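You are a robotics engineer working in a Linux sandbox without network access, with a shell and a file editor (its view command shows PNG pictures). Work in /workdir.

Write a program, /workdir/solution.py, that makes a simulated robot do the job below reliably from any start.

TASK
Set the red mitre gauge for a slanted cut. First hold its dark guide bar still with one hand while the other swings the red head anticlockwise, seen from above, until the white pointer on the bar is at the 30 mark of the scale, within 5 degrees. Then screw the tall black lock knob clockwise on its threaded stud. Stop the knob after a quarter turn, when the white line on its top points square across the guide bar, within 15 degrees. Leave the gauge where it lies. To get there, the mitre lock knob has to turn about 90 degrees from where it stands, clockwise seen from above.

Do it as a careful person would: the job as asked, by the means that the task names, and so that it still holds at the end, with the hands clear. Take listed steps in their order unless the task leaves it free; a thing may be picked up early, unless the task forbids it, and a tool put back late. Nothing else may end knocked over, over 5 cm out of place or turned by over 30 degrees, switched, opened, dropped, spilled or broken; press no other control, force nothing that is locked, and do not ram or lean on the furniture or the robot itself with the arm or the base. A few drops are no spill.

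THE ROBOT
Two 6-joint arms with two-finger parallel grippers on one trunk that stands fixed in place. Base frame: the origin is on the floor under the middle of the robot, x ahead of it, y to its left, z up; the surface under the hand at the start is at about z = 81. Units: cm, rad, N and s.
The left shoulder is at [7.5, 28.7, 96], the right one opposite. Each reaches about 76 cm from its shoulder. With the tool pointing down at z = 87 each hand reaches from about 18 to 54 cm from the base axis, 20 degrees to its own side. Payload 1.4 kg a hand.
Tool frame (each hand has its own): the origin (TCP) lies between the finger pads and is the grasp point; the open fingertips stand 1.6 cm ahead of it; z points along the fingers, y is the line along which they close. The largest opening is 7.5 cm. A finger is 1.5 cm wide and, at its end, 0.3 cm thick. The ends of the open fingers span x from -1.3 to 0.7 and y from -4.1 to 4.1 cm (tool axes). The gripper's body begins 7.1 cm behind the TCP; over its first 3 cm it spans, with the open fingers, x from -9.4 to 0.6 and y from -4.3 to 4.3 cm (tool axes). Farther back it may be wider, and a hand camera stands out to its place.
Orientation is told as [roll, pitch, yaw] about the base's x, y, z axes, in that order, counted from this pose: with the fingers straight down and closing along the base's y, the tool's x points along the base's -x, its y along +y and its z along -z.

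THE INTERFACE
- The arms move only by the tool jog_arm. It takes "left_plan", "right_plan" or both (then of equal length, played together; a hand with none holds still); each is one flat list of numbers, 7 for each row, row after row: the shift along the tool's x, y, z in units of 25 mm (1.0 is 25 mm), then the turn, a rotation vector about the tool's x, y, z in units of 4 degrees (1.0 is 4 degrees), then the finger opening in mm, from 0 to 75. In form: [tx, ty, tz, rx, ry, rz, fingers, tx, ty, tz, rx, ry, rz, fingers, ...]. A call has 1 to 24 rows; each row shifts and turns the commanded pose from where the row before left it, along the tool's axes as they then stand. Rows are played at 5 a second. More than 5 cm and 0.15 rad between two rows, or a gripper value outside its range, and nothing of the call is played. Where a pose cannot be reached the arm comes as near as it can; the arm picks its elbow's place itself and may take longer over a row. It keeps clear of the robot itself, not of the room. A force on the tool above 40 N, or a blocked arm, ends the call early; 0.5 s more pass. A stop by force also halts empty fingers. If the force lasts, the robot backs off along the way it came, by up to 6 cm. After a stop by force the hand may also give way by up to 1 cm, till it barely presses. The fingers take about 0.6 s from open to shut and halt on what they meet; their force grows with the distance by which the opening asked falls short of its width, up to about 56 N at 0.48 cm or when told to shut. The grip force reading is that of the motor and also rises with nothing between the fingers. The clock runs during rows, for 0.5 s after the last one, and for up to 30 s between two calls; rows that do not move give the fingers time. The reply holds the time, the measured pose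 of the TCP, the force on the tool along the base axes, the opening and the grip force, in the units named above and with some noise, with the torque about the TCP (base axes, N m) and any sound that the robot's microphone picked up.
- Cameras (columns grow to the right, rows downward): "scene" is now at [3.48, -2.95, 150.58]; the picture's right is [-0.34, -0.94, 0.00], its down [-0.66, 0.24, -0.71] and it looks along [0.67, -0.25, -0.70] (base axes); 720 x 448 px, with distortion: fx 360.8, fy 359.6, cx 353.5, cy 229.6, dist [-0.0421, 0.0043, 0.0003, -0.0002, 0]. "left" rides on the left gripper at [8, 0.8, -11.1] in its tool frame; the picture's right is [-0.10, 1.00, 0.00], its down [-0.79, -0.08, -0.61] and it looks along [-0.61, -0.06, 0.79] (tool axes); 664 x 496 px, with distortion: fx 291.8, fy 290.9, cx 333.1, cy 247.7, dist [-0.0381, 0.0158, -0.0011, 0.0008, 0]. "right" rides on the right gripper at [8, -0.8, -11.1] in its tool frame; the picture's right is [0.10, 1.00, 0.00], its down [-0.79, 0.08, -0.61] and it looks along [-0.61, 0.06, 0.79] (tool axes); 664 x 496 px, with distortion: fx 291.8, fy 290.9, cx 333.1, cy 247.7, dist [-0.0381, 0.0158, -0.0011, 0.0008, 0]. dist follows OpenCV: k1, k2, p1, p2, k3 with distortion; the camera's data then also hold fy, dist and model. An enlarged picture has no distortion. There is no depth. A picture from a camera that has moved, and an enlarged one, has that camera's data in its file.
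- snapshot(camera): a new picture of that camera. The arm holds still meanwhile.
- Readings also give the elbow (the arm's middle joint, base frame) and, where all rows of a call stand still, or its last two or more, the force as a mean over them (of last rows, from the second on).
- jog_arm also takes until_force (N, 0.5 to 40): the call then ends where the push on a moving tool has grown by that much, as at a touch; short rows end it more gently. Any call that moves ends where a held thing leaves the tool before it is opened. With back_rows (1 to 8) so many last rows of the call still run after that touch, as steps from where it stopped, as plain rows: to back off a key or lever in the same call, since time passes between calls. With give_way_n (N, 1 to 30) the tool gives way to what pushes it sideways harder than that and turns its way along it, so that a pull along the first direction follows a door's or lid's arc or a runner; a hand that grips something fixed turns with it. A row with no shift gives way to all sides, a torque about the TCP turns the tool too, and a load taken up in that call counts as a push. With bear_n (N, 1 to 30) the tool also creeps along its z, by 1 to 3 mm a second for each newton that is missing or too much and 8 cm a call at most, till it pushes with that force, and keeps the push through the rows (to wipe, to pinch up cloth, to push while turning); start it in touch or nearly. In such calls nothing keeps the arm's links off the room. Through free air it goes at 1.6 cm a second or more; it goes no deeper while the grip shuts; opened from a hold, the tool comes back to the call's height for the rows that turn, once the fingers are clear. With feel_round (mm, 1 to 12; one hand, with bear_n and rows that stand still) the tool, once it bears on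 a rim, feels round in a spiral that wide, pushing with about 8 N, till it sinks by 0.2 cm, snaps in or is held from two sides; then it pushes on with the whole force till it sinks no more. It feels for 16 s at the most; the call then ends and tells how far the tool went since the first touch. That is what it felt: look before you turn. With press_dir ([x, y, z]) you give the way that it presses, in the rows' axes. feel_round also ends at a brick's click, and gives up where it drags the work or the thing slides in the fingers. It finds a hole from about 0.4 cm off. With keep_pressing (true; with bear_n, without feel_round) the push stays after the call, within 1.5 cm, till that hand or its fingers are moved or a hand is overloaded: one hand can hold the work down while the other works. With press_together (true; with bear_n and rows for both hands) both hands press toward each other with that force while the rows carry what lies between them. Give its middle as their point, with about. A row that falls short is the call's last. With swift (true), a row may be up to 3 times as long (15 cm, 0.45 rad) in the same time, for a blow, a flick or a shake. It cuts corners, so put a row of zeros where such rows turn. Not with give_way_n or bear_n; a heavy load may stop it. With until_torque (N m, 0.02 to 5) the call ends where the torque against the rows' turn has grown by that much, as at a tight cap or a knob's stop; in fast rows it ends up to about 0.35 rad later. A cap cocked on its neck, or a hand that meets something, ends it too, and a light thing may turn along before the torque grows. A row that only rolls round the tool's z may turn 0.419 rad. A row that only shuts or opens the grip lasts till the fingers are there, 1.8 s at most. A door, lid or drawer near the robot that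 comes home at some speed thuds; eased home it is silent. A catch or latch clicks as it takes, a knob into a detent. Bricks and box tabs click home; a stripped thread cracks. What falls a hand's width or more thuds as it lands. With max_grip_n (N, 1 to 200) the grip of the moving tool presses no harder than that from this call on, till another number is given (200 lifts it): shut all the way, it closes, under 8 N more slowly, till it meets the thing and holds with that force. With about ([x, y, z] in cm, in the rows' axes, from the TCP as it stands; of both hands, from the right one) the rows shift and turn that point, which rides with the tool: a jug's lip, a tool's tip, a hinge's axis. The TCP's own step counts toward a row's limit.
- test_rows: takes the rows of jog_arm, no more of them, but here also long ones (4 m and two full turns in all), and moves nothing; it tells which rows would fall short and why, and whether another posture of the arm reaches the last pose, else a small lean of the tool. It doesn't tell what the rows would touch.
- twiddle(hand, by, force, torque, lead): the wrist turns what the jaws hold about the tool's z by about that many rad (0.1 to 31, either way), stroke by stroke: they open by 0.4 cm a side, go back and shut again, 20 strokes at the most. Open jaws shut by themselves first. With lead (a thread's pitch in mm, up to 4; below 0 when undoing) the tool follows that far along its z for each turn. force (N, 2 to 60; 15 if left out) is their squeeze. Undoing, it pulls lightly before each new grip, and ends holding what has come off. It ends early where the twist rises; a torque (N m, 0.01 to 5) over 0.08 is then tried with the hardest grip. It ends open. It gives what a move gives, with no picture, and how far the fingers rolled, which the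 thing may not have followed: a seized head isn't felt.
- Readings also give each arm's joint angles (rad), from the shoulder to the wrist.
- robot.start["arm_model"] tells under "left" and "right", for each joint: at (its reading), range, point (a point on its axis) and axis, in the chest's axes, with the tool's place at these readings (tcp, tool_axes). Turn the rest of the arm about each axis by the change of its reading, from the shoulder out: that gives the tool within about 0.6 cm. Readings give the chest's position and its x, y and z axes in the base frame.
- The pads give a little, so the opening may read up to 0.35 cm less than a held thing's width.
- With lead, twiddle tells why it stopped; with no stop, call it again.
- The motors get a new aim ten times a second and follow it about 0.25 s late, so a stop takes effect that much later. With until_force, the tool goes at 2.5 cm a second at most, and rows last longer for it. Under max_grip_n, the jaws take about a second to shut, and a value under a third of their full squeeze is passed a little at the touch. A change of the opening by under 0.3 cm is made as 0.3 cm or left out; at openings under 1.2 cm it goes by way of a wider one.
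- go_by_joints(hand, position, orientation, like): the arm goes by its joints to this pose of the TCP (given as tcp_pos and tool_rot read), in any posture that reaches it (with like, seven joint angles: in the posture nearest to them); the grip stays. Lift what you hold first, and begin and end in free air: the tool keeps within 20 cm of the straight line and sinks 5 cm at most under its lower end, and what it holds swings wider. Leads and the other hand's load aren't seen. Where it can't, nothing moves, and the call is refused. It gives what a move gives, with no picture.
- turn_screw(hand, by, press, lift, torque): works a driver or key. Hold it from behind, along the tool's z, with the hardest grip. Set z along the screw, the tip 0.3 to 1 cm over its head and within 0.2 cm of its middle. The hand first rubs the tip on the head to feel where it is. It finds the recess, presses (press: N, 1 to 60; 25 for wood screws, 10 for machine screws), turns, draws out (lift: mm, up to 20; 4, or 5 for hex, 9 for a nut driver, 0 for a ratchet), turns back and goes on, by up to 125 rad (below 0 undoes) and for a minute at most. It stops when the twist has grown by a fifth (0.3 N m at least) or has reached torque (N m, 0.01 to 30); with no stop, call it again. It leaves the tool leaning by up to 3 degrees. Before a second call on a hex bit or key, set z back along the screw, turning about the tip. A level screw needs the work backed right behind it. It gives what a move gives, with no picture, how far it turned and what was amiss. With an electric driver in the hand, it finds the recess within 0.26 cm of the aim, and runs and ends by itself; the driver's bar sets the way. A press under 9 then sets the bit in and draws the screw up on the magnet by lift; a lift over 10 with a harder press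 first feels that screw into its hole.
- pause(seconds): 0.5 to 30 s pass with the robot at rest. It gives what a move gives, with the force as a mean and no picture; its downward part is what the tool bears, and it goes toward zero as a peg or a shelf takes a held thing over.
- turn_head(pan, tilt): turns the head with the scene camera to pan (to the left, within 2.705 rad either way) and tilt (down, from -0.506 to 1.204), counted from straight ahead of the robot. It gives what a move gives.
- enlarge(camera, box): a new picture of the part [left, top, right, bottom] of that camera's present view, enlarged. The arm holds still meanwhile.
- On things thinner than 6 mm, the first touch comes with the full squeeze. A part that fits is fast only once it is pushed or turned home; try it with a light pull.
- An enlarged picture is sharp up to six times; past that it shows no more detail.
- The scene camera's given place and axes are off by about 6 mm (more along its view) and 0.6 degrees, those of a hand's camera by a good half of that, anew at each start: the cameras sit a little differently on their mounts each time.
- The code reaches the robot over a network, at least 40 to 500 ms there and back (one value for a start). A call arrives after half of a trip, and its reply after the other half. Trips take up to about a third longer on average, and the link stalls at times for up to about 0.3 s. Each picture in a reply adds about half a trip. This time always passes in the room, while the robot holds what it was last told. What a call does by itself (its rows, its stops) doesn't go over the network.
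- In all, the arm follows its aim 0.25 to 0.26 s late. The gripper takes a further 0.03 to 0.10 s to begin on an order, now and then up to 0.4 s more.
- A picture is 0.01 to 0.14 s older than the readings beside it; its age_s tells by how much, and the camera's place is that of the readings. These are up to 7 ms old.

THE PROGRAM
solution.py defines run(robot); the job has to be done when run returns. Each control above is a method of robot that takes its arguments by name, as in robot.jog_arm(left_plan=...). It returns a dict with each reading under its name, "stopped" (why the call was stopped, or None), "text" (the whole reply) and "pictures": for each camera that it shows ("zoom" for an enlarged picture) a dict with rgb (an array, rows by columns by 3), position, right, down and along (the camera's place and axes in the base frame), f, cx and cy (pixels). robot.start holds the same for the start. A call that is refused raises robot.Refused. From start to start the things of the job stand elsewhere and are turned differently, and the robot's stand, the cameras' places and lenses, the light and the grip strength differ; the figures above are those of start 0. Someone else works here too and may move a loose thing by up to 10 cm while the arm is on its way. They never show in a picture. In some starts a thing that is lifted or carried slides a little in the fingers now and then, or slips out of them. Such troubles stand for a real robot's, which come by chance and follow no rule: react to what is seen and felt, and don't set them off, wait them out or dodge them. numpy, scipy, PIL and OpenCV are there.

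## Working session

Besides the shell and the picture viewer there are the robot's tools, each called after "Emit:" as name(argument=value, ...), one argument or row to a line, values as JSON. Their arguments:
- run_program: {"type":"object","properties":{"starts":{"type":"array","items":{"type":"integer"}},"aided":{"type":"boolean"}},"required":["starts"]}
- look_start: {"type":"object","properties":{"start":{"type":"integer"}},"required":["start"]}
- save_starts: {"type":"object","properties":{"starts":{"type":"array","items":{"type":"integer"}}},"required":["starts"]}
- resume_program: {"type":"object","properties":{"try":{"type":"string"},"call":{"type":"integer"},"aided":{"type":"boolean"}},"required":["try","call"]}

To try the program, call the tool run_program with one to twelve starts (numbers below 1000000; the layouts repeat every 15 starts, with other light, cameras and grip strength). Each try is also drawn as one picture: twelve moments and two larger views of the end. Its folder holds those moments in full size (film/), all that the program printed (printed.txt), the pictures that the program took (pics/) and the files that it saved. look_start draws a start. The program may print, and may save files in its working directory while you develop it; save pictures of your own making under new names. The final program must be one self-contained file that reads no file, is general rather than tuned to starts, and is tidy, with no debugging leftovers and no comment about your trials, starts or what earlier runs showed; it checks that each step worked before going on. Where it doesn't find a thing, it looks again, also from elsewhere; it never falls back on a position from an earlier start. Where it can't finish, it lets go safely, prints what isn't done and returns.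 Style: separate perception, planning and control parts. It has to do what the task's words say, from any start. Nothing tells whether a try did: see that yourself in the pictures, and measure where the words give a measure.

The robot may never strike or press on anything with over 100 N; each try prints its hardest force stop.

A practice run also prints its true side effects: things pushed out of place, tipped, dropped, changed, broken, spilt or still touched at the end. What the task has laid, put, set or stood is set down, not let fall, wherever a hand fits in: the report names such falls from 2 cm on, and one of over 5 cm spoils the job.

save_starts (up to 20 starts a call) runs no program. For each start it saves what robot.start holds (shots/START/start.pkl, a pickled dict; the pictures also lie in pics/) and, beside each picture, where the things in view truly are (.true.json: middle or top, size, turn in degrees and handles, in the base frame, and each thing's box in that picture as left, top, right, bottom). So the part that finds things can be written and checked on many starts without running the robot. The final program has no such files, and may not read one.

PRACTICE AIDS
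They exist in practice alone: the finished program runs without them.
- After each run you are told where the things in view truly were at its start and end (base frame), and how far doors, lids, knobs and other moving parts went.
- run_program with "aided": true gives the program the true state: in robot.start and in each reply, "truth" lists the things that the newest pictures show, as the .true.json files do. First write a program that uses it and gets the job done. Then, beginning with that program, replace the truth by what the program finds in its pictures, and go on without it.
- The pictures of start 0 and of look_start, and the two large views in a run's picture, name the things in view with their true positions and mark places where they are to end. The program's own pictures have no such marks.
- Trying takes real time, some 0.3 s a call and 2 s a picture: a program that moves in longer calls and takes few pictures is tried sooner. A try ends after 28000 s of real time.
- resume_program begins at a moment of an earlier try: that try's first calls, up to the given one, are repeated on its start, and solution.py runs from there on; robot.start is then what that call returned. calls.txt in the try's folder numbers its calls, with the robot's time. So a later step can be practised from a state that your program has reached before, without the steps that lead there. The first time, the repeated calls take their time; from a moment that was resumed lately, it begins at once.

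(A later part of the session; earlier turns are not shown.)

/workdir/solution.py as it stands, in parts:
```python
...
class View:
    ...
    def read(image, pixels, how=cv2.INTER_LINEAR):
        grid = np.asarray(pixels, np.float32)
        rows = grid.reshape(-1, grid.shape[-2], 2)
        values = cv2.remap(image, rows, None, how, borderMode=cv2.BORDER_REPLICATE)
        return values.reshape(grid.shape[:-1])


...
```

Emit:
run_program(
  starts=[188,189,190,191,192,193,194,195,201,204,208,209],
  aided=false,
)

```text
start 188: the program ran to its end; ended at 196 s after 97 calls; force stops 0; side effects: none; picture: runs/025_start188/film.png
truly, at the start (base frame, cm): mitre gauge middle [40.9, -9.7, 81.4], turned 100.0 degrees; mitre head middle [41.4, -12.3, 83.4], turned to 0.0 degrees (shut 0.0, open 45.0); mitre lock knob middle [42.1, -16.1, 87.0], turned to 0.0 degrees (shut 0.0, open 120.0); left fence knob middle [37.9, -13.5, 84.8], turned to 120.0 degrees (shut 0.0, open 120.0); sharpener crank middle [50.9, -40.0, 89.7], turned to 0.0 degrees (shut 0.0, open 360.0); mitre fence middle [40.8, -9.0, 84.4], slid to 0.0 (shut 0.0, open 5.0); right fence knob middle [45.0, -12.2, 84.8], turned to 120.0 degrees (shut 0.0, open 120.0); shavings drawer middle [57.0, -39.5, 82.8], slid to 0.0 (shut 0.0, open 4.0); pencil middle [30.0, 40.0, 81.4], turned -90.0 degrees; steel rod middle [64.0, -53.2, 81.5], turned -5.0 degrees; short pine board middle [40.0, -70.0, 81.9], turned -88.0 degrees
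truly, at the end (base frame, cm): mitre gauge middle [41.1, -9.7, 81.4], turned 100.0 degrees; mitre head middle [42.3, -11.9, 83.4], turned to 29.3 degrees (shut 0.0, open 45.0); mitre lock knob middle [42.2, -16.1, 87.0], turned to 92.6 degrees (shut 0.0, open 120.0); pencil middle [30.0, 40.0, 81.4], turned -90.0 degrees; sharpener crank middle [50.9, -40.0, 89.7], turned to 0.0 degrees (shut 0.0, open 360.0); shavings drawer middle [57.0, -39.5, 82.8], slid to 0.0 (shut 0.0, open 4.0); left fence knob middle [39.8, -14.6, 84.8], turned to 120.0 degrees (shut 0.0, open 120.0); short pine board middle [40.0, -70.0, 81.9], turned -88.0 degrees; blue tape hook middle [51.4, 64.9, 82.8], slid to -0.0 (shut 0.0, open 4.0); blue tape lock middle [54.9, 64.0, 82.8], slid to 0.0 (shut 0.0, open 0.7); mitre fence middle [40.2, -9.4, 84.4], slid to 0.0 (shut 0.0, open 5.0); small white panel middle [63.5, 34.0, 83.4], turned -92.0 degrees; blue tape measure middle [54.5, 67.7, 83.0], turned -80.0 degrees; large white panel middle [63.0, 35.0, 81.8], turned -89.0 degrees; right fence knob middle [45.4, -10.1, 84.8], turned to 120.0 degrees (shut 0.0, open 120.0); steel rod middle [64.0, -53.2, 81.5], turned -5.0 degrees
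truly, parts that move: mitre head turns from 0 (shut) to 45 (open) degrees: 0 at the start, 0 to 29.3 on the way, 29.3 at the end; mitre lock knob turns from 0 (shut) to 120 (open) degrees: 0 at the start, 0 to 92.6 on the way, 92.6 at the end; left fence knob turns from 0 (shut) to 120 (open) degrees: 120 at the start, 120 to 120 on the way, 120 at the end; sharpener crank turns from 0 (shut) to 360 (open) degrees: 0 at the start, 0 to 0 on the way, 0 at the end; mitre fence slides from 0 (shut) to 50 (open) mm: 0 at the start, 0 to 0 on the way, 0 at the end; right fence knob turns from 0 (shut) to 120 (open) degrees: 120 at the start, 120 to 120 on the way, 120 at the end; shavings drawer slides from 0 (shut) to 40 (open) mm: 0 at the start, 0 to 0 on the way, 0 at the end; blue tape hook slides from 0 (shut) to 40 (open) mm: -0 at the start, -0 to -0 on the way, -0 at the end
Done: the head is at 29.6 degrees; its mark is 30.
Done: the knob is at 92.3 degrees; its mark is 90.

start 189: the program ran to its end; ended at 269 s after 130 calls; force stops 0; side effects: none; picture: runs/025_start189/film.png
truly, at the start (base frame, cm): mitre gauge middle [41.3, -2.2, 81.4], turned 149.0 degrees; mitre head middle [43.6, -3.5, 83.4], turned to 0.0 degrees (shut 0.0, open 45.0); mitre lock knob middle [46.9, -5.5, 87.0], turned to 0.0 degrees (shut 0.0, open 120.0); mitre fence middle [40.7, -1.8, 84.4], slid to 0.0 (shut 0.0, open 5.0); left fence knob middle [42.2, -6.9, 84.8], turned to 120.0 degrees (shut 0.0, open 120.0); right fence knob middle [45.9, -0.7, 84.8], turned to 120.0 degrees (shut 0.0, open 120.0); sharpener crank middle [55.9, -35.0, 89.7], turned to 0.0 degrees (shut 0.0, open 360.0); shavings drawer middle [62.0, -34.5, 82.8], slid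 to 0.0 (shut 0.0, open 4.0); pencil middle [35.0, 45.0, 81.4], turned -90.0 degrees
truly, at the end (base frame, cm): mitre gauge middle [41.3, -2.2, 81.4], turned 150.0 degrees; mitre head middle [43.8, -2.8, 83.4], turned to 30.4 degrees (shut 0.0, open 45.0); mitre lock knob middle [46.9, -5.5, 87.0], turned to 91.8 degrees (shut 0.0, open 120.0); pencil middle [35.0, 45.0, 81.4], turned -90.0 degrees; sharpener crank middle [55.9, -35.0, 89.7], turned to 0.0 degrees (shut 0.0, open 360.0); short pine board middle [45.0, -65.0, 81.9], turned -88.0 degrees; shavings drawer middle [62.0, -34.5, 82.8], slid to 0.0 (shut 0.0, open 4.0); left fence knob middle [44.3, -6.4, 84.8], turned to 120.0 degrees (shut 0.0, open 120.0); blue tape hook middle [56.4, 69.9, 82.8], slid to -0.0 (shut 0.0, open 4.0)
truly, parts that move: mitre head turns from 0 (shut) to 45 (open) degrees: 0 at the start, -0.1 to 30.4 on the way, 30.4 at the end; mitre lock knob turns from 0 (shut) to 120 (open) degrees: 0 at the start, 0 to 91.8 on the way, 91.8 at the end; mitre fence slides from 0 (shut) to 50 (open) mm: 0 at the start, 0 to 0 on the way, -0 at the end; left fence knob turns from 0 (shut) to 120 (open) degrees: 120 at the start, 120 to 120 on the way, 120 at the end; right fence knob turns from 0 (shut) to 120 (open) degrees: 120 at the start, 120 to 120 on the way, 120 at the end; sharpener crank turns from 0 (shut) to 360 (open) degrees: 0 at the start, 0 to 0 on the way, 0 at the end; shavings drawer slides from 0 (shut) to 40 (open) mm: 0 at the start, 0 to 0 on the way, 0 at the end; blue tape hook slides from 0 (shut) to 40 (open) mm: -0 at the start, -0 to -0 on the way, -0 at the end
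Done: the head is at 30.5 degrees; its mark is 30.
Done: the knob is at 92.3 degrees; its mark is 90.

start 190: the program ran to its end; ended at 296 s after 132 calls; force stops 0; side effects: none; picture: runs/025_start190/film.png
truly, at the start (base frame, cm): mitre gauge middle [52.9, -3.1, 81.4], turned -119.0 degrees; mitre head middle [54.2, -0.8, 83.4], turned to 0.0 degrees (shut 0.0, open 45.0); mitre lock knob middle [56.0, 2.6, 87.0], turned to 0.0 degrees (shut 0.0, open 120.0); right fence knob middle [51.3, 1.4, 84.8], turned to 120.0 degrees (shut 0.0, open 120.0); sharpener crank middle [50.9, -30.0, 89.7], turned to 0.0 degrees (shut 0.0, open 360.0); mitre fence middle [52.6, -3.7, 84.4], slid to 0.0 (shut 0.0, open 5.0); left fence knob middle [57.6, -2.1, 84.8], turned to 120.0 degrees (shut 0.0, open 120.0); shavings drawer middle [57.0, -29.5, 82.8], slid to 0.0 (shut 0.0, open 4.0); pencil middle [30.0, 50.0, 81.4], turned -90.0 degrees
truly, at the end (base frame, cm): mitre gauge middle [53.1, -3.1, 81.4], turned -118.0 degrees; mitre head middle [53.6, -0.7, 83.4], turned to 29.6 degrees (shut 0.0, open 45.0); mitre lock knob middle [56.2, 2.6, 87.0], turned to 92.8 degrees (shut 0.0, open 120.0); pencil middle [30.0, 50.0, 81.4], turned -90.0 degrees; sharpener crank middle [50.9, -30.0, 89.7], turned to 0.0 degrees (shut 0.0, open 360.0); short pine board middle [40.0, -60.0, 81.9], turned -88.0 degrees; shavings drawer middle [57.0, -29.5, 82.8], slid to 0.0 (shut 0.0, open 4.0); small white panel middle [63.5, 44.0, 83.4], turned -92.0 degrees; large white panel middle [63.0, 45.0, 81.8], turned -89.0 degrees; steel rod middle [64.0, -43.2, 81.5], turned -5.0 degrees; steel flat bar middle [64.0, -49.0, 81.3], turned 2.0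 degrees; sanding block middle [62.0, -63.0, 82.5], turned -70.0 degrees
truly, parts that move: mitre head turns from 0 (shut) to 45 (open) degrees: 0 at the start, -0.2 to 29.9 on the way, 29.6 at the end; mitre lock knob turns from 0 (shut) to 120 (open) degrees: 0 at the start, 0 to 92.8 on the way, 92.8 at the end; right fence knob turns from 0 (shut) to 120 (open) degrees: 120 at the start, 120 to 120 on the way, 120 at the end; sharpener crank turns from 0 (shut) to 360 (open) degrees: 0 at the start, 0 to 0 on the way, 0 at the end; mitre fence slides from 0 (shut) to 50 (open) mm: 0 at the start, 0 to 0 on the way, 0 at the end; left fence knob turns from 0 (shut) to 120 (open) degrees: 120 at the start, 120 to 120 on the way, 120 at the end; shavings drawer slides from 0 (shut) to 40 (open) mm: 0 at the start, 0 to 0 on the way, 0 at the end
Done: the head is at 29.7 degrees; its mark is 30.
Done: the knob is at 92.6 degrees; its mark is 90.

start 191: the program ran to its end; ended at 212 s after 97 calls; force stops 0; side effects: none; picture: runs/025_start191/film.png
truly, at the start (base frame, cm): mitre gauge middle [47.0, -0.2, 81.4], turned 69.0 degrees; mitre head middle [46.0, -2.6, 83.4], turned to 0.0 degrees (shut 0.0, open 45.0); mitre lock knob middle [44.6, -6.2, 87.0], turned to 0.0 degrees (shut 0.0, open 120.0); left fence knob middle [42.5, -1.8, 84.8], turned to 120.0 degrees (shut 0.0, open 120.0); mitre fence middle [47.2, 0.5, 84.4], slid to 0.0 (shut 0.0, open 5.0); right fence knob middle [49.2, -4.4, 84.8], turned to 120.0 degrees (shut 0.0, open 120.0); sharpener crank middle [60.9, -30.0, 89.7], turned to 0.0 degrees (shut 0.0, open 360.0)
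truly, at the end (base frame, cm): mitre gauge middle [46.8, -0.1, 81.4], turned 69.0 degrees; mitre head middle [46.7, -2.6, 83.4], turned to 29.9 degrees (shut 0.0, open 45.0); mitre lock knob middle [44.5, -6.2, 87.0], turned to 91.8 degrees (shut 0.0, open 120.0); pencil middle [40.0, 50.0, 81.4], turned -90.0 degrees; short pine board middle [50.0, -60.0, 81.9], turned -88.0 degrees; sharpener crank middle [60.9, -30.0, 89.7], turned to 0.0 degrees (shut 0.0, open 360.0)
truly, parts that move: mitre head turns from 0 (shut) to 45 (open) degrees: 0 at the start, -0.3 to 30 on the way, 29.9 at the end; mitre lock knob turns from 0 (shut) to 120 (open) degrees: 0 at the start, 0 to 91.8 on the way, 91.8 at the end; left fence knob turns from 0 (shut) to 120 (open) degrees: 120 at the start, 120 to 120 on the way, 120 at the end; mitre fence slides from 0 (shut) to 50 (open) mm: 0 at the start, 0 to 0 on the way, 0 at the end; right fence knob turns from 0 (shut) to 120 (open) degrees: 120 at the start, 120 to 120 on the way, 120 at the end; sharpener crank turns from 0 (shut) to 360 (open) degrees: 0 at the start, 0 to 0 on the way, 0 at the end; shavings drawer slides from 0 (shut) to 40 (open) mm: 0 at the start, 0 to 0 on the way, 0 at the end
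Done: the head is at 30.0 degrees; its mark is 30.
Done: the knob is at 91.9 degrees; its mark is 90.

start 192: the program ran to its end; ended at 289 s after 132 calls; force stops 0; side effects: none; picture: runs/025_start192/film.png
truly, at the start (base frame, cm): mitre gauge middle [48.0, -11.9, 81.4], turned -135.0 degrees; mitre head middle [49.8, -10.1, 83.4], turned to 0.0 degrees (shut 0.0, open 45.0); mitre lock knob middle [52.6, -7.3, 87.0], turned to 0.0 degrees (shut 0.0, open 120.0); mitre fence middle [47.5, -12.4, 84.4], slid to 0.0 (shut 0.0, open 5.0); sharpener crank middle [50.9, -40.0, 89.7], turned to 0.0 degrees (shut 0.0, open 360.0); right fence knob middle [47.7, -7.1, 84.8], turned to 120.0 degrees (shut 0.0, open 120.0); left fence knob middle [52.8, -12.2, 84.8], turned to 120.0 degrees (shut 0.0, open 120.0); shavings drawer middle [57.0, -39.5, 82.8], slid to 0.0 (shut 0.0, open 4.0); pencil middle [30.0, 40.0, 81.4], turned -90.0 degrees
truly, at the end (base frame, cm): mitre gauge middle [48.2, -12.0, 81.4], turned -135.0 degrees; mitre head middle [49.3, -9.8, 83.4], turned to 29.7 degrees (shut 0.0, open 45.0); mitre lock knob middle [52.8, -7.5, 87.0], turned to 92.5 degrees (shut 0.0, open 120.0); pencil middle [30.0, 40.0, 81.4], turned -90.0 degrees; sharpener crank middle [50.9, -40.0, 89.7], turned to 0.0 degrees (shut 0.0, open 360.0); shavings drawer middle [57.0, -39.5, 82.8], slid to 0.0 (shut 0.0, open 4.0); short pine board middle [40.0, -70.0, 81.9], turned -88.0 degrees; blue tape hook middle [51.4, 64.9, 82.8], slid to -0.0 (shut 0.0, open 4.0); blue tape lock middle [54.9, 64.0, 82.8], slid to 0.0 (shut 0.0, open 0.7); mitre fence middle [48.4, -13.0, 84.4], slid to 0.0 (shut 0.0, open 5.0); blue tape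 measure middle [54.5, 67.7, 83.0], turned -80.0 degrees; small white panel middle [63.5, 34.0, 83.4], turned -92.0 degrees; large white panel middle [63.0, 35.0, 81.8], turned -89.0 degrees; right fence knob middle [46.0, -8.3, 84.8], turned to 120.0 degrees (shut 0.0, open 120.0); steel rod middle [64.0, -53.2, 81.5], turned -5.0 degrees; left fence knob middle [52.9, -10.2, 84.8], turned to 120.0 degrees (shut 0.0, open 120.0)
truly, parts that move: mitre head turns from 0 (shut) to 45 (open) degrees: 0 at the start, 0 to 29.9 on the way, 29.7 at the end; mitre lock knob turns from 0 (shut) to 120 (open) degrees: 0 at the start, 0 to 92.5 on the way, 92.5 at the end; mitre fence slides from 0 (shut) to 50 (open) mm: 0 at the start, 0 to 0 on the way, 0 at the end; sharpener crank turns from 0 (shut) to 360 (open) degrees: 0 at the start, 0 to 0 on the way, 0 at the end; right fence knob turns from 0 (shut) to 120 (open) degrees: 120 at the start, 120 to 120 on the way, 120 at the end; left fence knob turns from 0 (shut) to 120 (open) degrees: 120 at the start, 120 to 120 on the way, 120 at the end; shavings drawer slides from 0 (shut) to 40 (open) mm: 0 at the start, 0 to 0 on the way, 0 at the end; blue tape hook slides from 0 (shut) to 40 (open) mm: -0 at the start, -0 to -0 on the way, -0 at the end
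Done: the head is at 29.6 degrees; its mark is 30.
Done: the knob is at 92.5 degrees; its mark is 90.

start 193: the program ran to its end; ended at 231 s after 97 calls; force stops 0; side effects: none; picture: runs/025_start193/film.png
truly, at the start (base frame, cm): mitre gauge middle [36.4, -12.2, 81.4], turned 130.0 degrees; mitre head middle [38.0, -14.2, 83.4], turned to 0.0 degrees (shut 0.0, open 45.0); mitre lock knob middle [40.5, -17.2, 87.0], turned to 0.0 degrees (shut 0.0, open 120.0); mitre fence middle [35.9, -11.7, 84.4], slid to 0.0 (shut 0.0, open 5.0); sharpener crank middle [50.9, -40.0, 89.7], turned to 0.0 degrees (shut 0.0, open 360.0); right fence knob middle [41.1, -12.4, 84.8], turned to 120.0 degrees (shut 0.0, open 120.0); left fence knob middle [35.6, -17.0, 84.8], turned to 120.0 degrees (shut 0.0, open 120.0); shavings drawer middle [57.0, -39.5, 82.8], slid to 0.0 (shut 0.0, open 4.0); short pine board middle [40.0, -70.0, 81.9], turned -88.0 degrees; steel rod middle [64.0, -53.2, 81.5], turned -5.0 degrees; steel flat bar middle [64.0, -59.0, 81.3], turned 2.0 degrees; pencil middle [30.0, 40.0, 81.4], turned -90.0 degrees
truly, at the end (base frame, cm): mitre gauge middle [36.3, -12.3, 81.4], turned 129.0 degrees; mitre head middle [38.4, -13.6, 83.4], turned to 30.3 degrees (shut 0.0, open 45.0); mitre lock knob middle [40.3, -17.4, 87.0], turned to 91.6 degrees (shut 0.0, open 120.0); pencil middle [30.0, 40.0, 81.4], turned -90.0 degrees; sharpener crank middle [50.9, -40.0, 89.7], turned to 0.0 degrees (shut 0.0, open 360.0); left fence knob middle [37.6, -17.2, 84.8], turned to 120.0 degrees (shut 0.0, open 120.0); shavings drawer middle [57.0, -39.5, 82.8], slid to 0.0 (shut 0.0, open 4.0); short pine board middle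 [40.0, -70.0, 81.9], turned -88.0 degrees; mitre fence middle [35.3, -12.4, 84.4], slid to -0.0 (shut 0.0, open 5.0); blue tape hook middle [51.4, 64.9, 82.8], slid to -0.0 (shut 0.0, open 4.0); right fence knob middle [40.2, -10.5, 84.8], turned to 120.0 degrees (shut 0.0, open 120.0); blue tape lock middle [54.9, 64.1, 82.8], slid to 0.0 (shut 0.0, open 0.7); small white panel middle [63.5, 34.0, 83.4], turned -92.0 degrees; blue tape measure middle [54.5, 67.7, 83.0], turned -80.0 degrees; large white panel middle [63.0, 35.0, 81.8], turned -89.0 degrees; steel rod middle [64.0, -53.2, 81.5], turned -5.0 degrees
truly, parts that move: mitre head turns from 0 (shut) to 45 (open) degrees: 0 at the start, 0 to 30.3 on the way, 30.3 at the end; mitre lock knob turns from 0 (shut) to 120 (open) degrees: 0 at the start, 0 to 91.6 on the way, 91.6 at the end; mitre fence slides from 0 (shut) to 50 (open) mm: 0 at the start, 0 to 0 on the way, -0 at the end; sharpener crank turns from 0 (shut) to 360 (open) degrees: 0 at the start, 0 to 0 on the way, 0 at the end; right fence knob turns from 0 (shut) to 120 (open) degrees: 120 at the start, 120 to 120 on the way, 120 at the end; left fence knob turns from 0 (shut) to 120 (open) degrees: 120 at the start, 120 to 120 on the way, 120 at the end; shavings drawer slides from 0 (shut) to 40 (open) mm: 0 at the start, 0 to 0 on the way, 0 at the end; blue tape hook slides from 0 (shut) to 40 (open) mm: -0 at the start, -0 to -0 on the way, -0 at the end
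Done: the head is at 30.2 degrees; its mark is 30.
Done: the knob is at 90.8 degrees; its mark is 90.

start 194: the program ran to its end; ended at 276 s after 138 calls; force stops 0; side effects: none; picture: runs/025_start194/film.png
truly, at the start (base frame, cm): mitre gauge middle [57.7, -18.2, 81.4], turned -86.0 degrees; mitre head middle [57.5, -15.6, 83.4], turned to 0.0 degrees (shut 0.0, open 45.0); mitre lock knob middle [57.2, -11.7, 87.0], turned to 0.0 degrees (shut 0.0, open 120.0); right fence knob middle [53.9, -15.3, 84.8], turned to 120.0 degrees (shut 0.0, open 120.0); mitre fence middle [57.7, -18.9, 84.4], slid to 0.0 (shut 0.0, open 5.0); pencil middle [35.0, 30.0, 81.4], turned -90.0 degrees; left fence knob middle [61.1, -14.8, 84.8], turned to 120.0 degrees (shut 0.0, open 120.0); sharpener crank middle [55.9, -50.0, 89.7], turned to 0.0 degrees (shut 0.0, open 360.0); shavings drawer middle [62.0, -49.5, 82.8], slid to 0.0 (shut 0.0, open 4.0)
truly, at the end (base frame, cm): mitre gauge middle [57.9, -18.1, 81.4], turned -88.0 degrees; mitre head middle [57.0, -15.7, 83.4], turned to 30.6 degrees (shut 0.0, open 45.0); mitre lock knob middle [57.6, -11.6, 87.0], turned to 92.5 degrees (shut 0.0, open 120.0); pencil middle [35.0, 30.0, 81.4], turned -90.0 degrees; sharpener crank middle [55.9, -50.0, 89.7], turned to 0.0 degrees (shut 0.0, open 360.0); shavings drawer middle [62.0, -49.5, 82.8], slid to 0.0 (shut 0.0, open 4.0); right fence knob middle [53.7, -17.2, 84.8], turned to 120.0 degrees (shut 0.0, open 120.0); blue tape measure middle [59.5, 57.7, 83.0], turned -80.0 degrees; mitre fence middle [58.8, -18.5, 84.4], slid to 0.0 (shut 0.0, open 5.0)
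truly, parts that move: mitre head turns from 0 (shut) to 45 (open) degrees: 0 at the start, -0.1 to 30.6 on the way, 30.6 at the end; mitre lock knob turns from 0 (shut) to 120 (open) degrees: 0 at the start, 0 to 92.5 on the way, 92.5 at the end; right fence knob turns from 0 (shut) to 120 (open) degrees: 120 at the start, 120 to 120 on the way, 120 at the end; mitre fence slides from 0 (shut) to 50 (open) mm: 0 at the start, 0 to 0 on the way, 0 at the end; left fence knob turns from 0 (shut) to 120 (open) degrees: 120 at the start, 120 to 120 on the way, 120 at the end; sharpener crank turns from 0 (shut) to 360 (open) degrees: 0 at the start, 0 to 0 on the way, 0 at the end; shavings drawer slides from 0 (shut) to 40 (open) mm: 0 at the start, 0 to 0 on the way, 0 at the end; blue tape hook slides from 0 (shut) to 40 (open) mm: -0 at the start, -0 to -0 on the way, -0 at the end
Done: the head is at 30.5 degrees; its mark is 30.
Done: the knob is at 92.5 degrees; its mark is 90.

start 195: the program ran to its end; ended at 586 s after 257 calls; force stops 0; side effects: none; picture: runs/025_start195/film.png
truly, at the start (base frame, cm): mitre gauge middle [56.6, -0.1, 81.4], turned 176.0 degrees; mitre head middle [59.2, -0.3, 83.4], turned to 0.0 degrees (shut 0.0, open 45.0); mitre lock knob middle [63.1, -0.6, 87.0], turned to 0.0 degrees (shut 0.0, open 120.0); sharpener crank middle [50.9, -30.0, 89.7], turned to 0.0 degrees (shut 0.0, open 360.0); mitre fence middle [55.9, -0.1, 84.4], slid to 0.0 (shut 0.0, open 5.0); left fence knob middle [59.5, -3.9, 84.8], turned to 120.0 degrees (shut 0.0, open 120.0); shavings drawer middle [57.0, -29.5, 82.8], slid to 0.0 (shut 0.0, open 4.0); right fence knob middle [60.0, 3.2, 84.8], turned to 120.0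 degrees (shut 0.0, open 120.0); pencil middle [30.0, 50.0, 81.4], turned -90.0 degrees
truly, at the end (base frame, cm): mitre gauge middle [57.0, 0.3, 81.4], turned 176.0 degrees; mitre head middle [59.4, 0.9, 83.4], turned to 30.3 degrees (shut 0.0, open 45.0); mitre lock knob middle [63.5, -0.2, 87.0], turned to 89.4 degrees (shut 0.0, open 120.0); pencil middle [30.0, 50.0, 81.4], turned -90.0 degrees; sharpener crank middle [50.9, -30.0, 89.7], turned to 0.0 degrees (shut 0.0, open 360.0); short pine board middle [40.0, -60.0, 81.9], turned -88.0 degrees; shavings drawer middle [57.0, -29.5, 82.8], slid to 0.0 (shut 0.0, open 4.0); small white panel middle [63.5, 44.0, 83.4], turned -92.0 degrees; large white panel middle [63.0, 45.0, 81.8], turned -89.0 degrees; steel rod middle [64.0, -43.2, 81.5], turned -5.0 degrees; steel flat bar middle [64.0, -49.0, 81.3], turned 2.0 degrees; sanding block middle [62.0, -63.0, 82.5], turned -70.0 degrees
truly, parts that move: mitre head turns from 0 (shut) to 45 (open) degrees: 0 at the start, 0 to 30.4 on the way, 30.3 at the end; mitre lock knob turns from 0 (shut) to 120 (open) degrees: 0 at the start, 0 to 89.4 on the way, 89.4 at the end; sharpener crank turns from 0 (shut) to 360 (open) degrees: 0 at the start, 0 to 0 on the way, 0 at the end; mitre fence slides from 0 (shut) to 50 (open) mm: 0 at the start, 0 to 0 on the way, -0 at the end; left fence knob turns from 0 (shut) to 120 (open) degrees: 120 at the start, 120 to 120 on the way, 120 at the end; shavings drawer slides from 0 (shut) to 40 (open) mm: 0 at the start, 0 to 0 on the way, 0 at the end; right fence knob turns from 0 (shut) to 120 (open) degrees: 120 at the start, 120 to 120 on the way, 120 at the end; blue tape hook slides from 0 (shut) to 40 (open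) mm: -0 at the start, -0 to -0 on the way, -0 at the end
Done: the head is at 30.2 degrees; its mark is 30.
Done: the knob is at 91.2 degrees; its mark is 90.

start 201: the program ran to its end; ended at 320 s after 146 calls; force stops 0; side effects: none; picture: runs/025_start201/film.png
truly, at the start (base frame, cm): mitre gauge middle [40.4, 13.6, 81.4], turned -88.0 degrees; mitre head middle [40.4, 16.2, 83.4], turned to 0.0 degrees (shut 0.0, open 45.0); mitre lock knob middle [40.2, 20.1, 87.0], turned to 0.0 degrees (shut 0.0, open 120.0); right fence knob middle [36.7, 16.6, 84.8], turned to 120.0 degrees (shut 0.0, open 120.0); mitre fence middle [40.4, 12.9, 84.4], slid to 0.0 (shut 0.0, open 5.0); left fence knob middle [43.9, 16.8, 84.8], turned to 120.0 degrees (shut 0.0, open 120.0); pencil middle [35.0, 50.0, 81.4], turned -90.0 degrees; sharpener crank middle [55.9, -30.0, 89.7], turned to 0.0 degrees (shut 0.0, open 360.0)
truly, at the end (base frame, cm): mitre gauge middle [40.5, 13.7, 81.4], turned -96.0 degrees; mitre head middle [40.0, 16.1, 83.4], turned to 29.3 degrees (shut 0.0, open 45.0); mitre lock knob middle [41.1, 20.2, 87.0], turned to 92.3 degrees (shut 0.0, open 120.0); pencil middle [35.0, 50.0, 81.4], turned -90.0 degrees; short pine board middle [45.0, -60.0, 81.9], turned -88.0 degrees; right fence knob middle [36.4, 15.2, 84.8], turned to 120.0 degrees (shut 0.0, open 120.0); left fence knob middle [43.0, 18.1, 84.8], turned to 120.0 degrees (shut 0.0, open 120.0); sharpener crank middle [55.9, -30.0, 89.7], turned to 0.0 degrees (shut 0.0, open 360.0); mitre fence middle [41.3, 13.1, 84.4], slid to -0.0 (shut 0.0, open 5.0); shavings drawer middle [62.0, -29.5, 82.8], slid to 0.0 (shut 0.0, open 4.0); small white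 panel middle [68.5, 44.0, 83.4], turned -92.0 degrees
truly, parts that move: mitre head turns from 0 (shut) to 45 (open) degrees: 0 at the start, 0 to 29.6 on the way, 29.3 at the end; mitre lock knob turns from 0 (shut) to 120 (open) degrees: 0 at the start, 0 to 92.3 on the way, 92.3 at the end; right fence knob turns from 0 (shut) to 120 (open) degrees: 120 at the start, 120 to 120 on the way, 120 at the end; mitre fence slides from 0 (shut) to 50 (open) mm: 0 at the start, 0 to 0 on the way, -0 at the end; left fence knob turns from 0 (shut) to 120 (open) degrees: 120 at the start, 120 to 120 on the way, 120 at the end; sharpener crank turns from 0 (shut) to 360 (open) degrees: 0 at the start, 0 to 0 on the way, 0 at the end; shavings drawer slides from 0 (shut) to 40 (open) mm: 0 at the start, 0 to 0 on the way, 0 at the end
The fence is blocked: turning the whole gauge by 9 degrees.
Done: the head is at 29.4 degrees; its mark is 30.
Done: the knob is at 92.3 degrees; its mark is 90.

start 204: the program ran to its end; ended at 280 s after 134 calls; force stops 0; side effects: none; picture: runs/025_start204/film.png
truly, at the start (base frame, cm): mitre gauge middle [41.3, -2.2, 81.4], turned 149.0 degrees; mitre head middle [43.6, -3.5, 83.4], turned to 0.0 degrees (shut 0.0, open 45.0); mitre lock knob middle [46.9, -5.5, 87.0], turned to 0.0 degrees (shut 0.0, open 120.0); mitre fence middle [40.7, -1.8, 84.4], slid to 0.0 (shut 0.0, open 5.0); left fence knob middle [42.2, -6.9, 84.8], turned to 120.0 degrees (shut 0.0, open 120.0); right fence knob middle [45.9, -0.7, 84.8], turned to 120.0 degrees (shut 0.0, open 120.0); sharpener crank middle [55.9, -35.0, 89.7], turned to 0.0 degrees (shut 0.0, open 360.0); shavings drawer middle [62.0, -34.5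, 82.8], slid to 0.0 (shut 0.0, open 4.0); pencil middle [35.0, 45.0, 81.4], turned -90.0 degrees
truly, at the end (base frame, cm): mitre gauge middle [41.3, -2.4, 81.4], turned 150.0 degrees; mitre head middle [43.7, -2.9, 83.4], turned to 30.2 degrees (shut 0.0, open 45.0); mitre lock knob middle [46.9, -5.6, 87.0], turned to 92.4 degrees (shut 0.0, open 120.0); pencil middle [35.0, 45.0, 81.4], turned -90.0 degrees; sharpener crank middle [55.9, -35.0, 89.7], turned to 0.0 degrees (shut 0.0, open 360.0); short pine board middle [45.0, -65.0, 81.9], turned -88.0 degrees; shavings drawer middle [62.0, -34.5, 82.8], slid to 0.0 (shut 0.0, open 4.0); left fence knob middle [44.3, -6.5, 84.8], turned to 120.0 degrees (shut 0.0, open 120.0); blue tape hook middle [56.4, 69.9, 82.8], slid to -0.0 (shut 0.0, open 4.0)
truly, parts that move: mitre head turns from 0 (shut) to 45 (open) degrees: 0 at the start, -0.1 to 30.7 on the way, 30.2 at the end; mitre lock knob turns from 0 (shut) to 120 (open) degrees: 0 at the start, 0 to 92.4 on the way, 92.4 at the end; mitre fence slides from 0 (shut) to 50 (open) mm: 0 at the start, 0 to 0 on the way, -0 at the end; left fence knob turns from 0 (shut) to 120 (open) degrees: 120 at the start, 120 to 120 on the way, 120 at the end; right fence knob turns from 0 (shut) to 120 (open) degrees: 120 at the start, 120 to 120 on the way, 120 at the end; sharpener crank turns from 0 (shut) to 360 (open) degrees: 0 at the start, 0 to 0 on the way, 0 at the end; shavings drawer slides from 0 (shut) to 40 (open) mm: 0 at the start, 0 to 0 on the way, 0 at the end; blue tape hook slides from 0 (shut) to 40 (open) mm: -0 at the start, -0 to -0 on the way, -0 at the end
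Done: the head is at 30.5 degrees; its mark is 30.
Done: the knob is at 92.2 degrees; its mark is 90.

start 208: the program ran to its end; ended at 219 s after 98 calls; force stops 0; side effects: none; picture: runs/025_start208/film.png
truly, at the start (base frame, cm): mitre gauge middle [36.4, -12.2, 81.4], turned 130.0 degrees; mitre head middle [38.0, -14.2, 83.4], turned to 0.0 degrees (shut 0.0, open 45.0); mitre lock knob middle [40.5, -17.2, 87.0], turned to 0.0 degrees (shut 0.0, open 120.0); left fence knob middle [35.6, -17.0, 84.8], turned to 120.0 degrees (shut 0.0, open 120.0); mitre fence middle [35.9, -11.7, 84.4], slid to 0.0 (shut 0.0, open 5.0); right fence knob middle [41.1, -12.4, 84.8], turned to 120.0 degrees (shut 0.0, open 120.0); sharpener crank middle [50.9, -40.0, 89.7], turned to 0.0 degrees (shut 0.0, open 360.0); shavings drawer middle [57.0, -39.5, 82.8], slid to 0.0 (shut 0.0, open 4.0); pencil middle [30.0, 40.0, 81.4], turned -90.0 degrees
truly, at the end (base frame, cm): mitre gauge middle [36.4, -12.2, 81.4], turned 130.0 degrees; mitre head middle [38.5, -13.6, 83.4], turned to 29.7 degrees (shut 0.0, open 45.0); mitre lock knob middle [40.5, -17.2, 87.0], turned to 91.7 degrees (shut 0.0, open 120.0); pencil middle [30.0, 40.0, 81.4], turned -90.0 degrees; sharpener crank middle [50.9, -40.0, 89.7], turned to 0.0 degrees (shut 0.0, open 360.0); left fence knob middle [37.7, -17.1, 84.8], turned to 120.0 degrees (shut 0.0, open 120.0); shavings drawer middle [57.0, -39.5, 82.8], slid to 0.0 (shut 0.0, open 4.0); short pine board middle [40.0, -70.0, 81.9], turned -88.0 degrees; mitre fence middle [35.4, -12.4, 84.4], slid to 0.0 (shut 0.0, open 5.0); blue tape hook middle [51.4, 64.9, 82.8], slid to -0.0 (shut 0.0, open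 4.0); blue tape lock middle [54.9, 64.1, 82.8], slid to 0.0 (shut 0.0, open 0.7); right fence knob middle [40.3, -10.4, 84.8], turned to 120.0 degrees (shut 0.0, open 120.0); small white panel middle [63.5, 34.0, 83.4], turned -92.0 degrees; blue tape measure middle [54.5, 67.7, 83.0], turned -80.0 degrees; large white panel middle [63.0, 35.0, 81.8], turned -89.0 degrees; steel rod middle [64.0, -53.2, 81.5], turned -5.0 degrees
truly, parts that move: mitre head turns from 0 (shut) to 45 (open) degrees: 0 at the start, 0 to 29.8 on the way, 29.7 at the end; mitre lock knob turns from 0 (shut) to 120 (open) degrees: 0 at the start, 0 to 91.7 on the way, 91.7 at the end; left fence knob turns from 0 (shut) to 120 (open) degrees: 120 at the start, 120 to 120 on the way, 120 at the end; mitre fence slides from 0 (shut) to 50 (open) mm: 0 at the start, 0 to 0 on the way, 0 at the end; right fence knob turns from 0 (shut) to 120 (open) degrees: 120 at the start, 120 to 120 on the way, 120 at the end; sharpener crank turns from 0 (shut) to 360 (open) degrees: 0 at the start, 0 to 0 on the way, 0 at the end; shavings drawer slides from 0 (shut) to 40 (open) mm: 0 at the start, 0 to 0 on the way, 0 at the end; blue tape hook slides from 0 (shut) to 40 (open) mm: -0 at the start, -0 to -0 on the way, -0 at the end
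Done: the head is at 29.9 degrees; its mark is 30.
Done: the knob is at 92.2 degrees; its mark is 90.

start 209: the program ran to its end; ended at 295 s after 135 calls; force stops 0; side effects: none; picture: runs/025_start209/film.png
truly, at the start (base frame, cm): mitre gauge middle [57.7, -18.2, 81.4], turned -86.0 degrees; mitre head middle [57.5, -15.6, 83.4], turned to 0.0 degrees (shut 0.0, open 45.0); mitre lock knob middle [57.2, -11.7, 87.0], turned to 0.0 degrees (shut 0.0, open 120.0); right fence knob middle [53.9, -15.3, 84.8], turned to 120.0 degrees (shut 0.0, open 120.0); pencil middle [35.0, 30.0, 81.4], turned -90.0 degrees; mitre fence middle [57.7, -18.9, 84.4], slid to 0.0 (shut 0.0, open 5.0); left fence knob middle [61.1, -14.8, 84.8], turned to 120.0 degrees (shut 0.0, open 120.0); sharpener crank middle [55.9, -50.0, 89.7], turned to 0.0 degrees (shut 0.0, open 360.0)
truly, at the end (base frame, cm): mitre gauge middle [57.9, -18.1, 81.4], turned -88.0 degrees; mitre head middle [57.0, -15.7, 83.4], turned to 30.0 degrees (shut 0.0, open 45.0); mitre lock knob middle [57.6, -11.6, 87.0], turned to 92.1 degrees (shut 0.0, open 120.0); pencil middle [35.0, 30.0, 81.4], turned -90.0 degrees; sharpener crank middle [55.9, -50.0, 89.7], turned to 0.0 degrees (shut 0.0, open 360.0); blue tape hook middle [56.4, 54.9, 82.8], slid to -0.0 (shut 0.0, open 4.0); right fence knob middle [53.6, -17.2, 84.8], turned to 120.0 degrees (shut 0.0, open 120.0); shavings drawer middle [62.0, -49.5, 82.8], slid to 0.0 (shut 0.0, open 4.0); blue tape lock middle [59.9, 54.0, 82.8], slid to 0.0 (shut 0.0, open 0.7); blue tape measure middle [59.5, 57.7, 83.0], turned -80.0 degrees; mitre fence middle [58.7, -18.5, 84.4], slid to -0.0 (shut 0.0, open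 5.0)
truly, parts that move: mitre head turns from 0 (shut) to 45 (open) degrees: 0 at the start, 0 to 30.3 on the way, 30 at the end; mitre lock knob turns from 0 (shut) to 120 (open) degrees: 0 at the start, 0 to 92.1 on the way, 92.1 at the end; right fence knob turns from 0 (shut) to 120 (open) degrees: 120 at the start, 120 to 120 on the way, 120 at the end; mitre fence slides from 0 (shut) to 50 (open) mm: 0 at the start, 0 to 0 on the way, -0 at the end; left fence knob turns from 0 (shut) to 120 (open) degrees: 120 at the start, 120 to 120 on the way, 120 at the end; sharpener crank turns from 0 (shut) to 360 (open) degrees: 0 at the start, 0 to 0 on the way, 0 at the end; blue tape hook slides from 0 (shut) to 40 (open) mm: -0 at the start, -0 to -0 on the way, -0 at the end; blue tape lock slides from 0 (shut) to 7 (open) mm: 0 at the start, 0 to 0 on the way, 0 at the end
Done: the head is at 30.0 degrees; its mark is 30.
Done: the knob is at 92.3 degrees; its mark is 90.
```

```bash
cd /workdir && md5sum solution.py final_v2.py && wc -l solution.py && python3 -c "import ast;ast.parse(open('solution.py').read());print('parses')" && grep -nE "truth|open\(|imwrite|pickle|\.save\(" solution.py | head
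```

```text
d1e774fd075c0127ca0ba9bce8784adf  solution.py
d1e774fd075c0127ca0ba9bce8784adf  final_v2.py
1486 solution.py
parses
```

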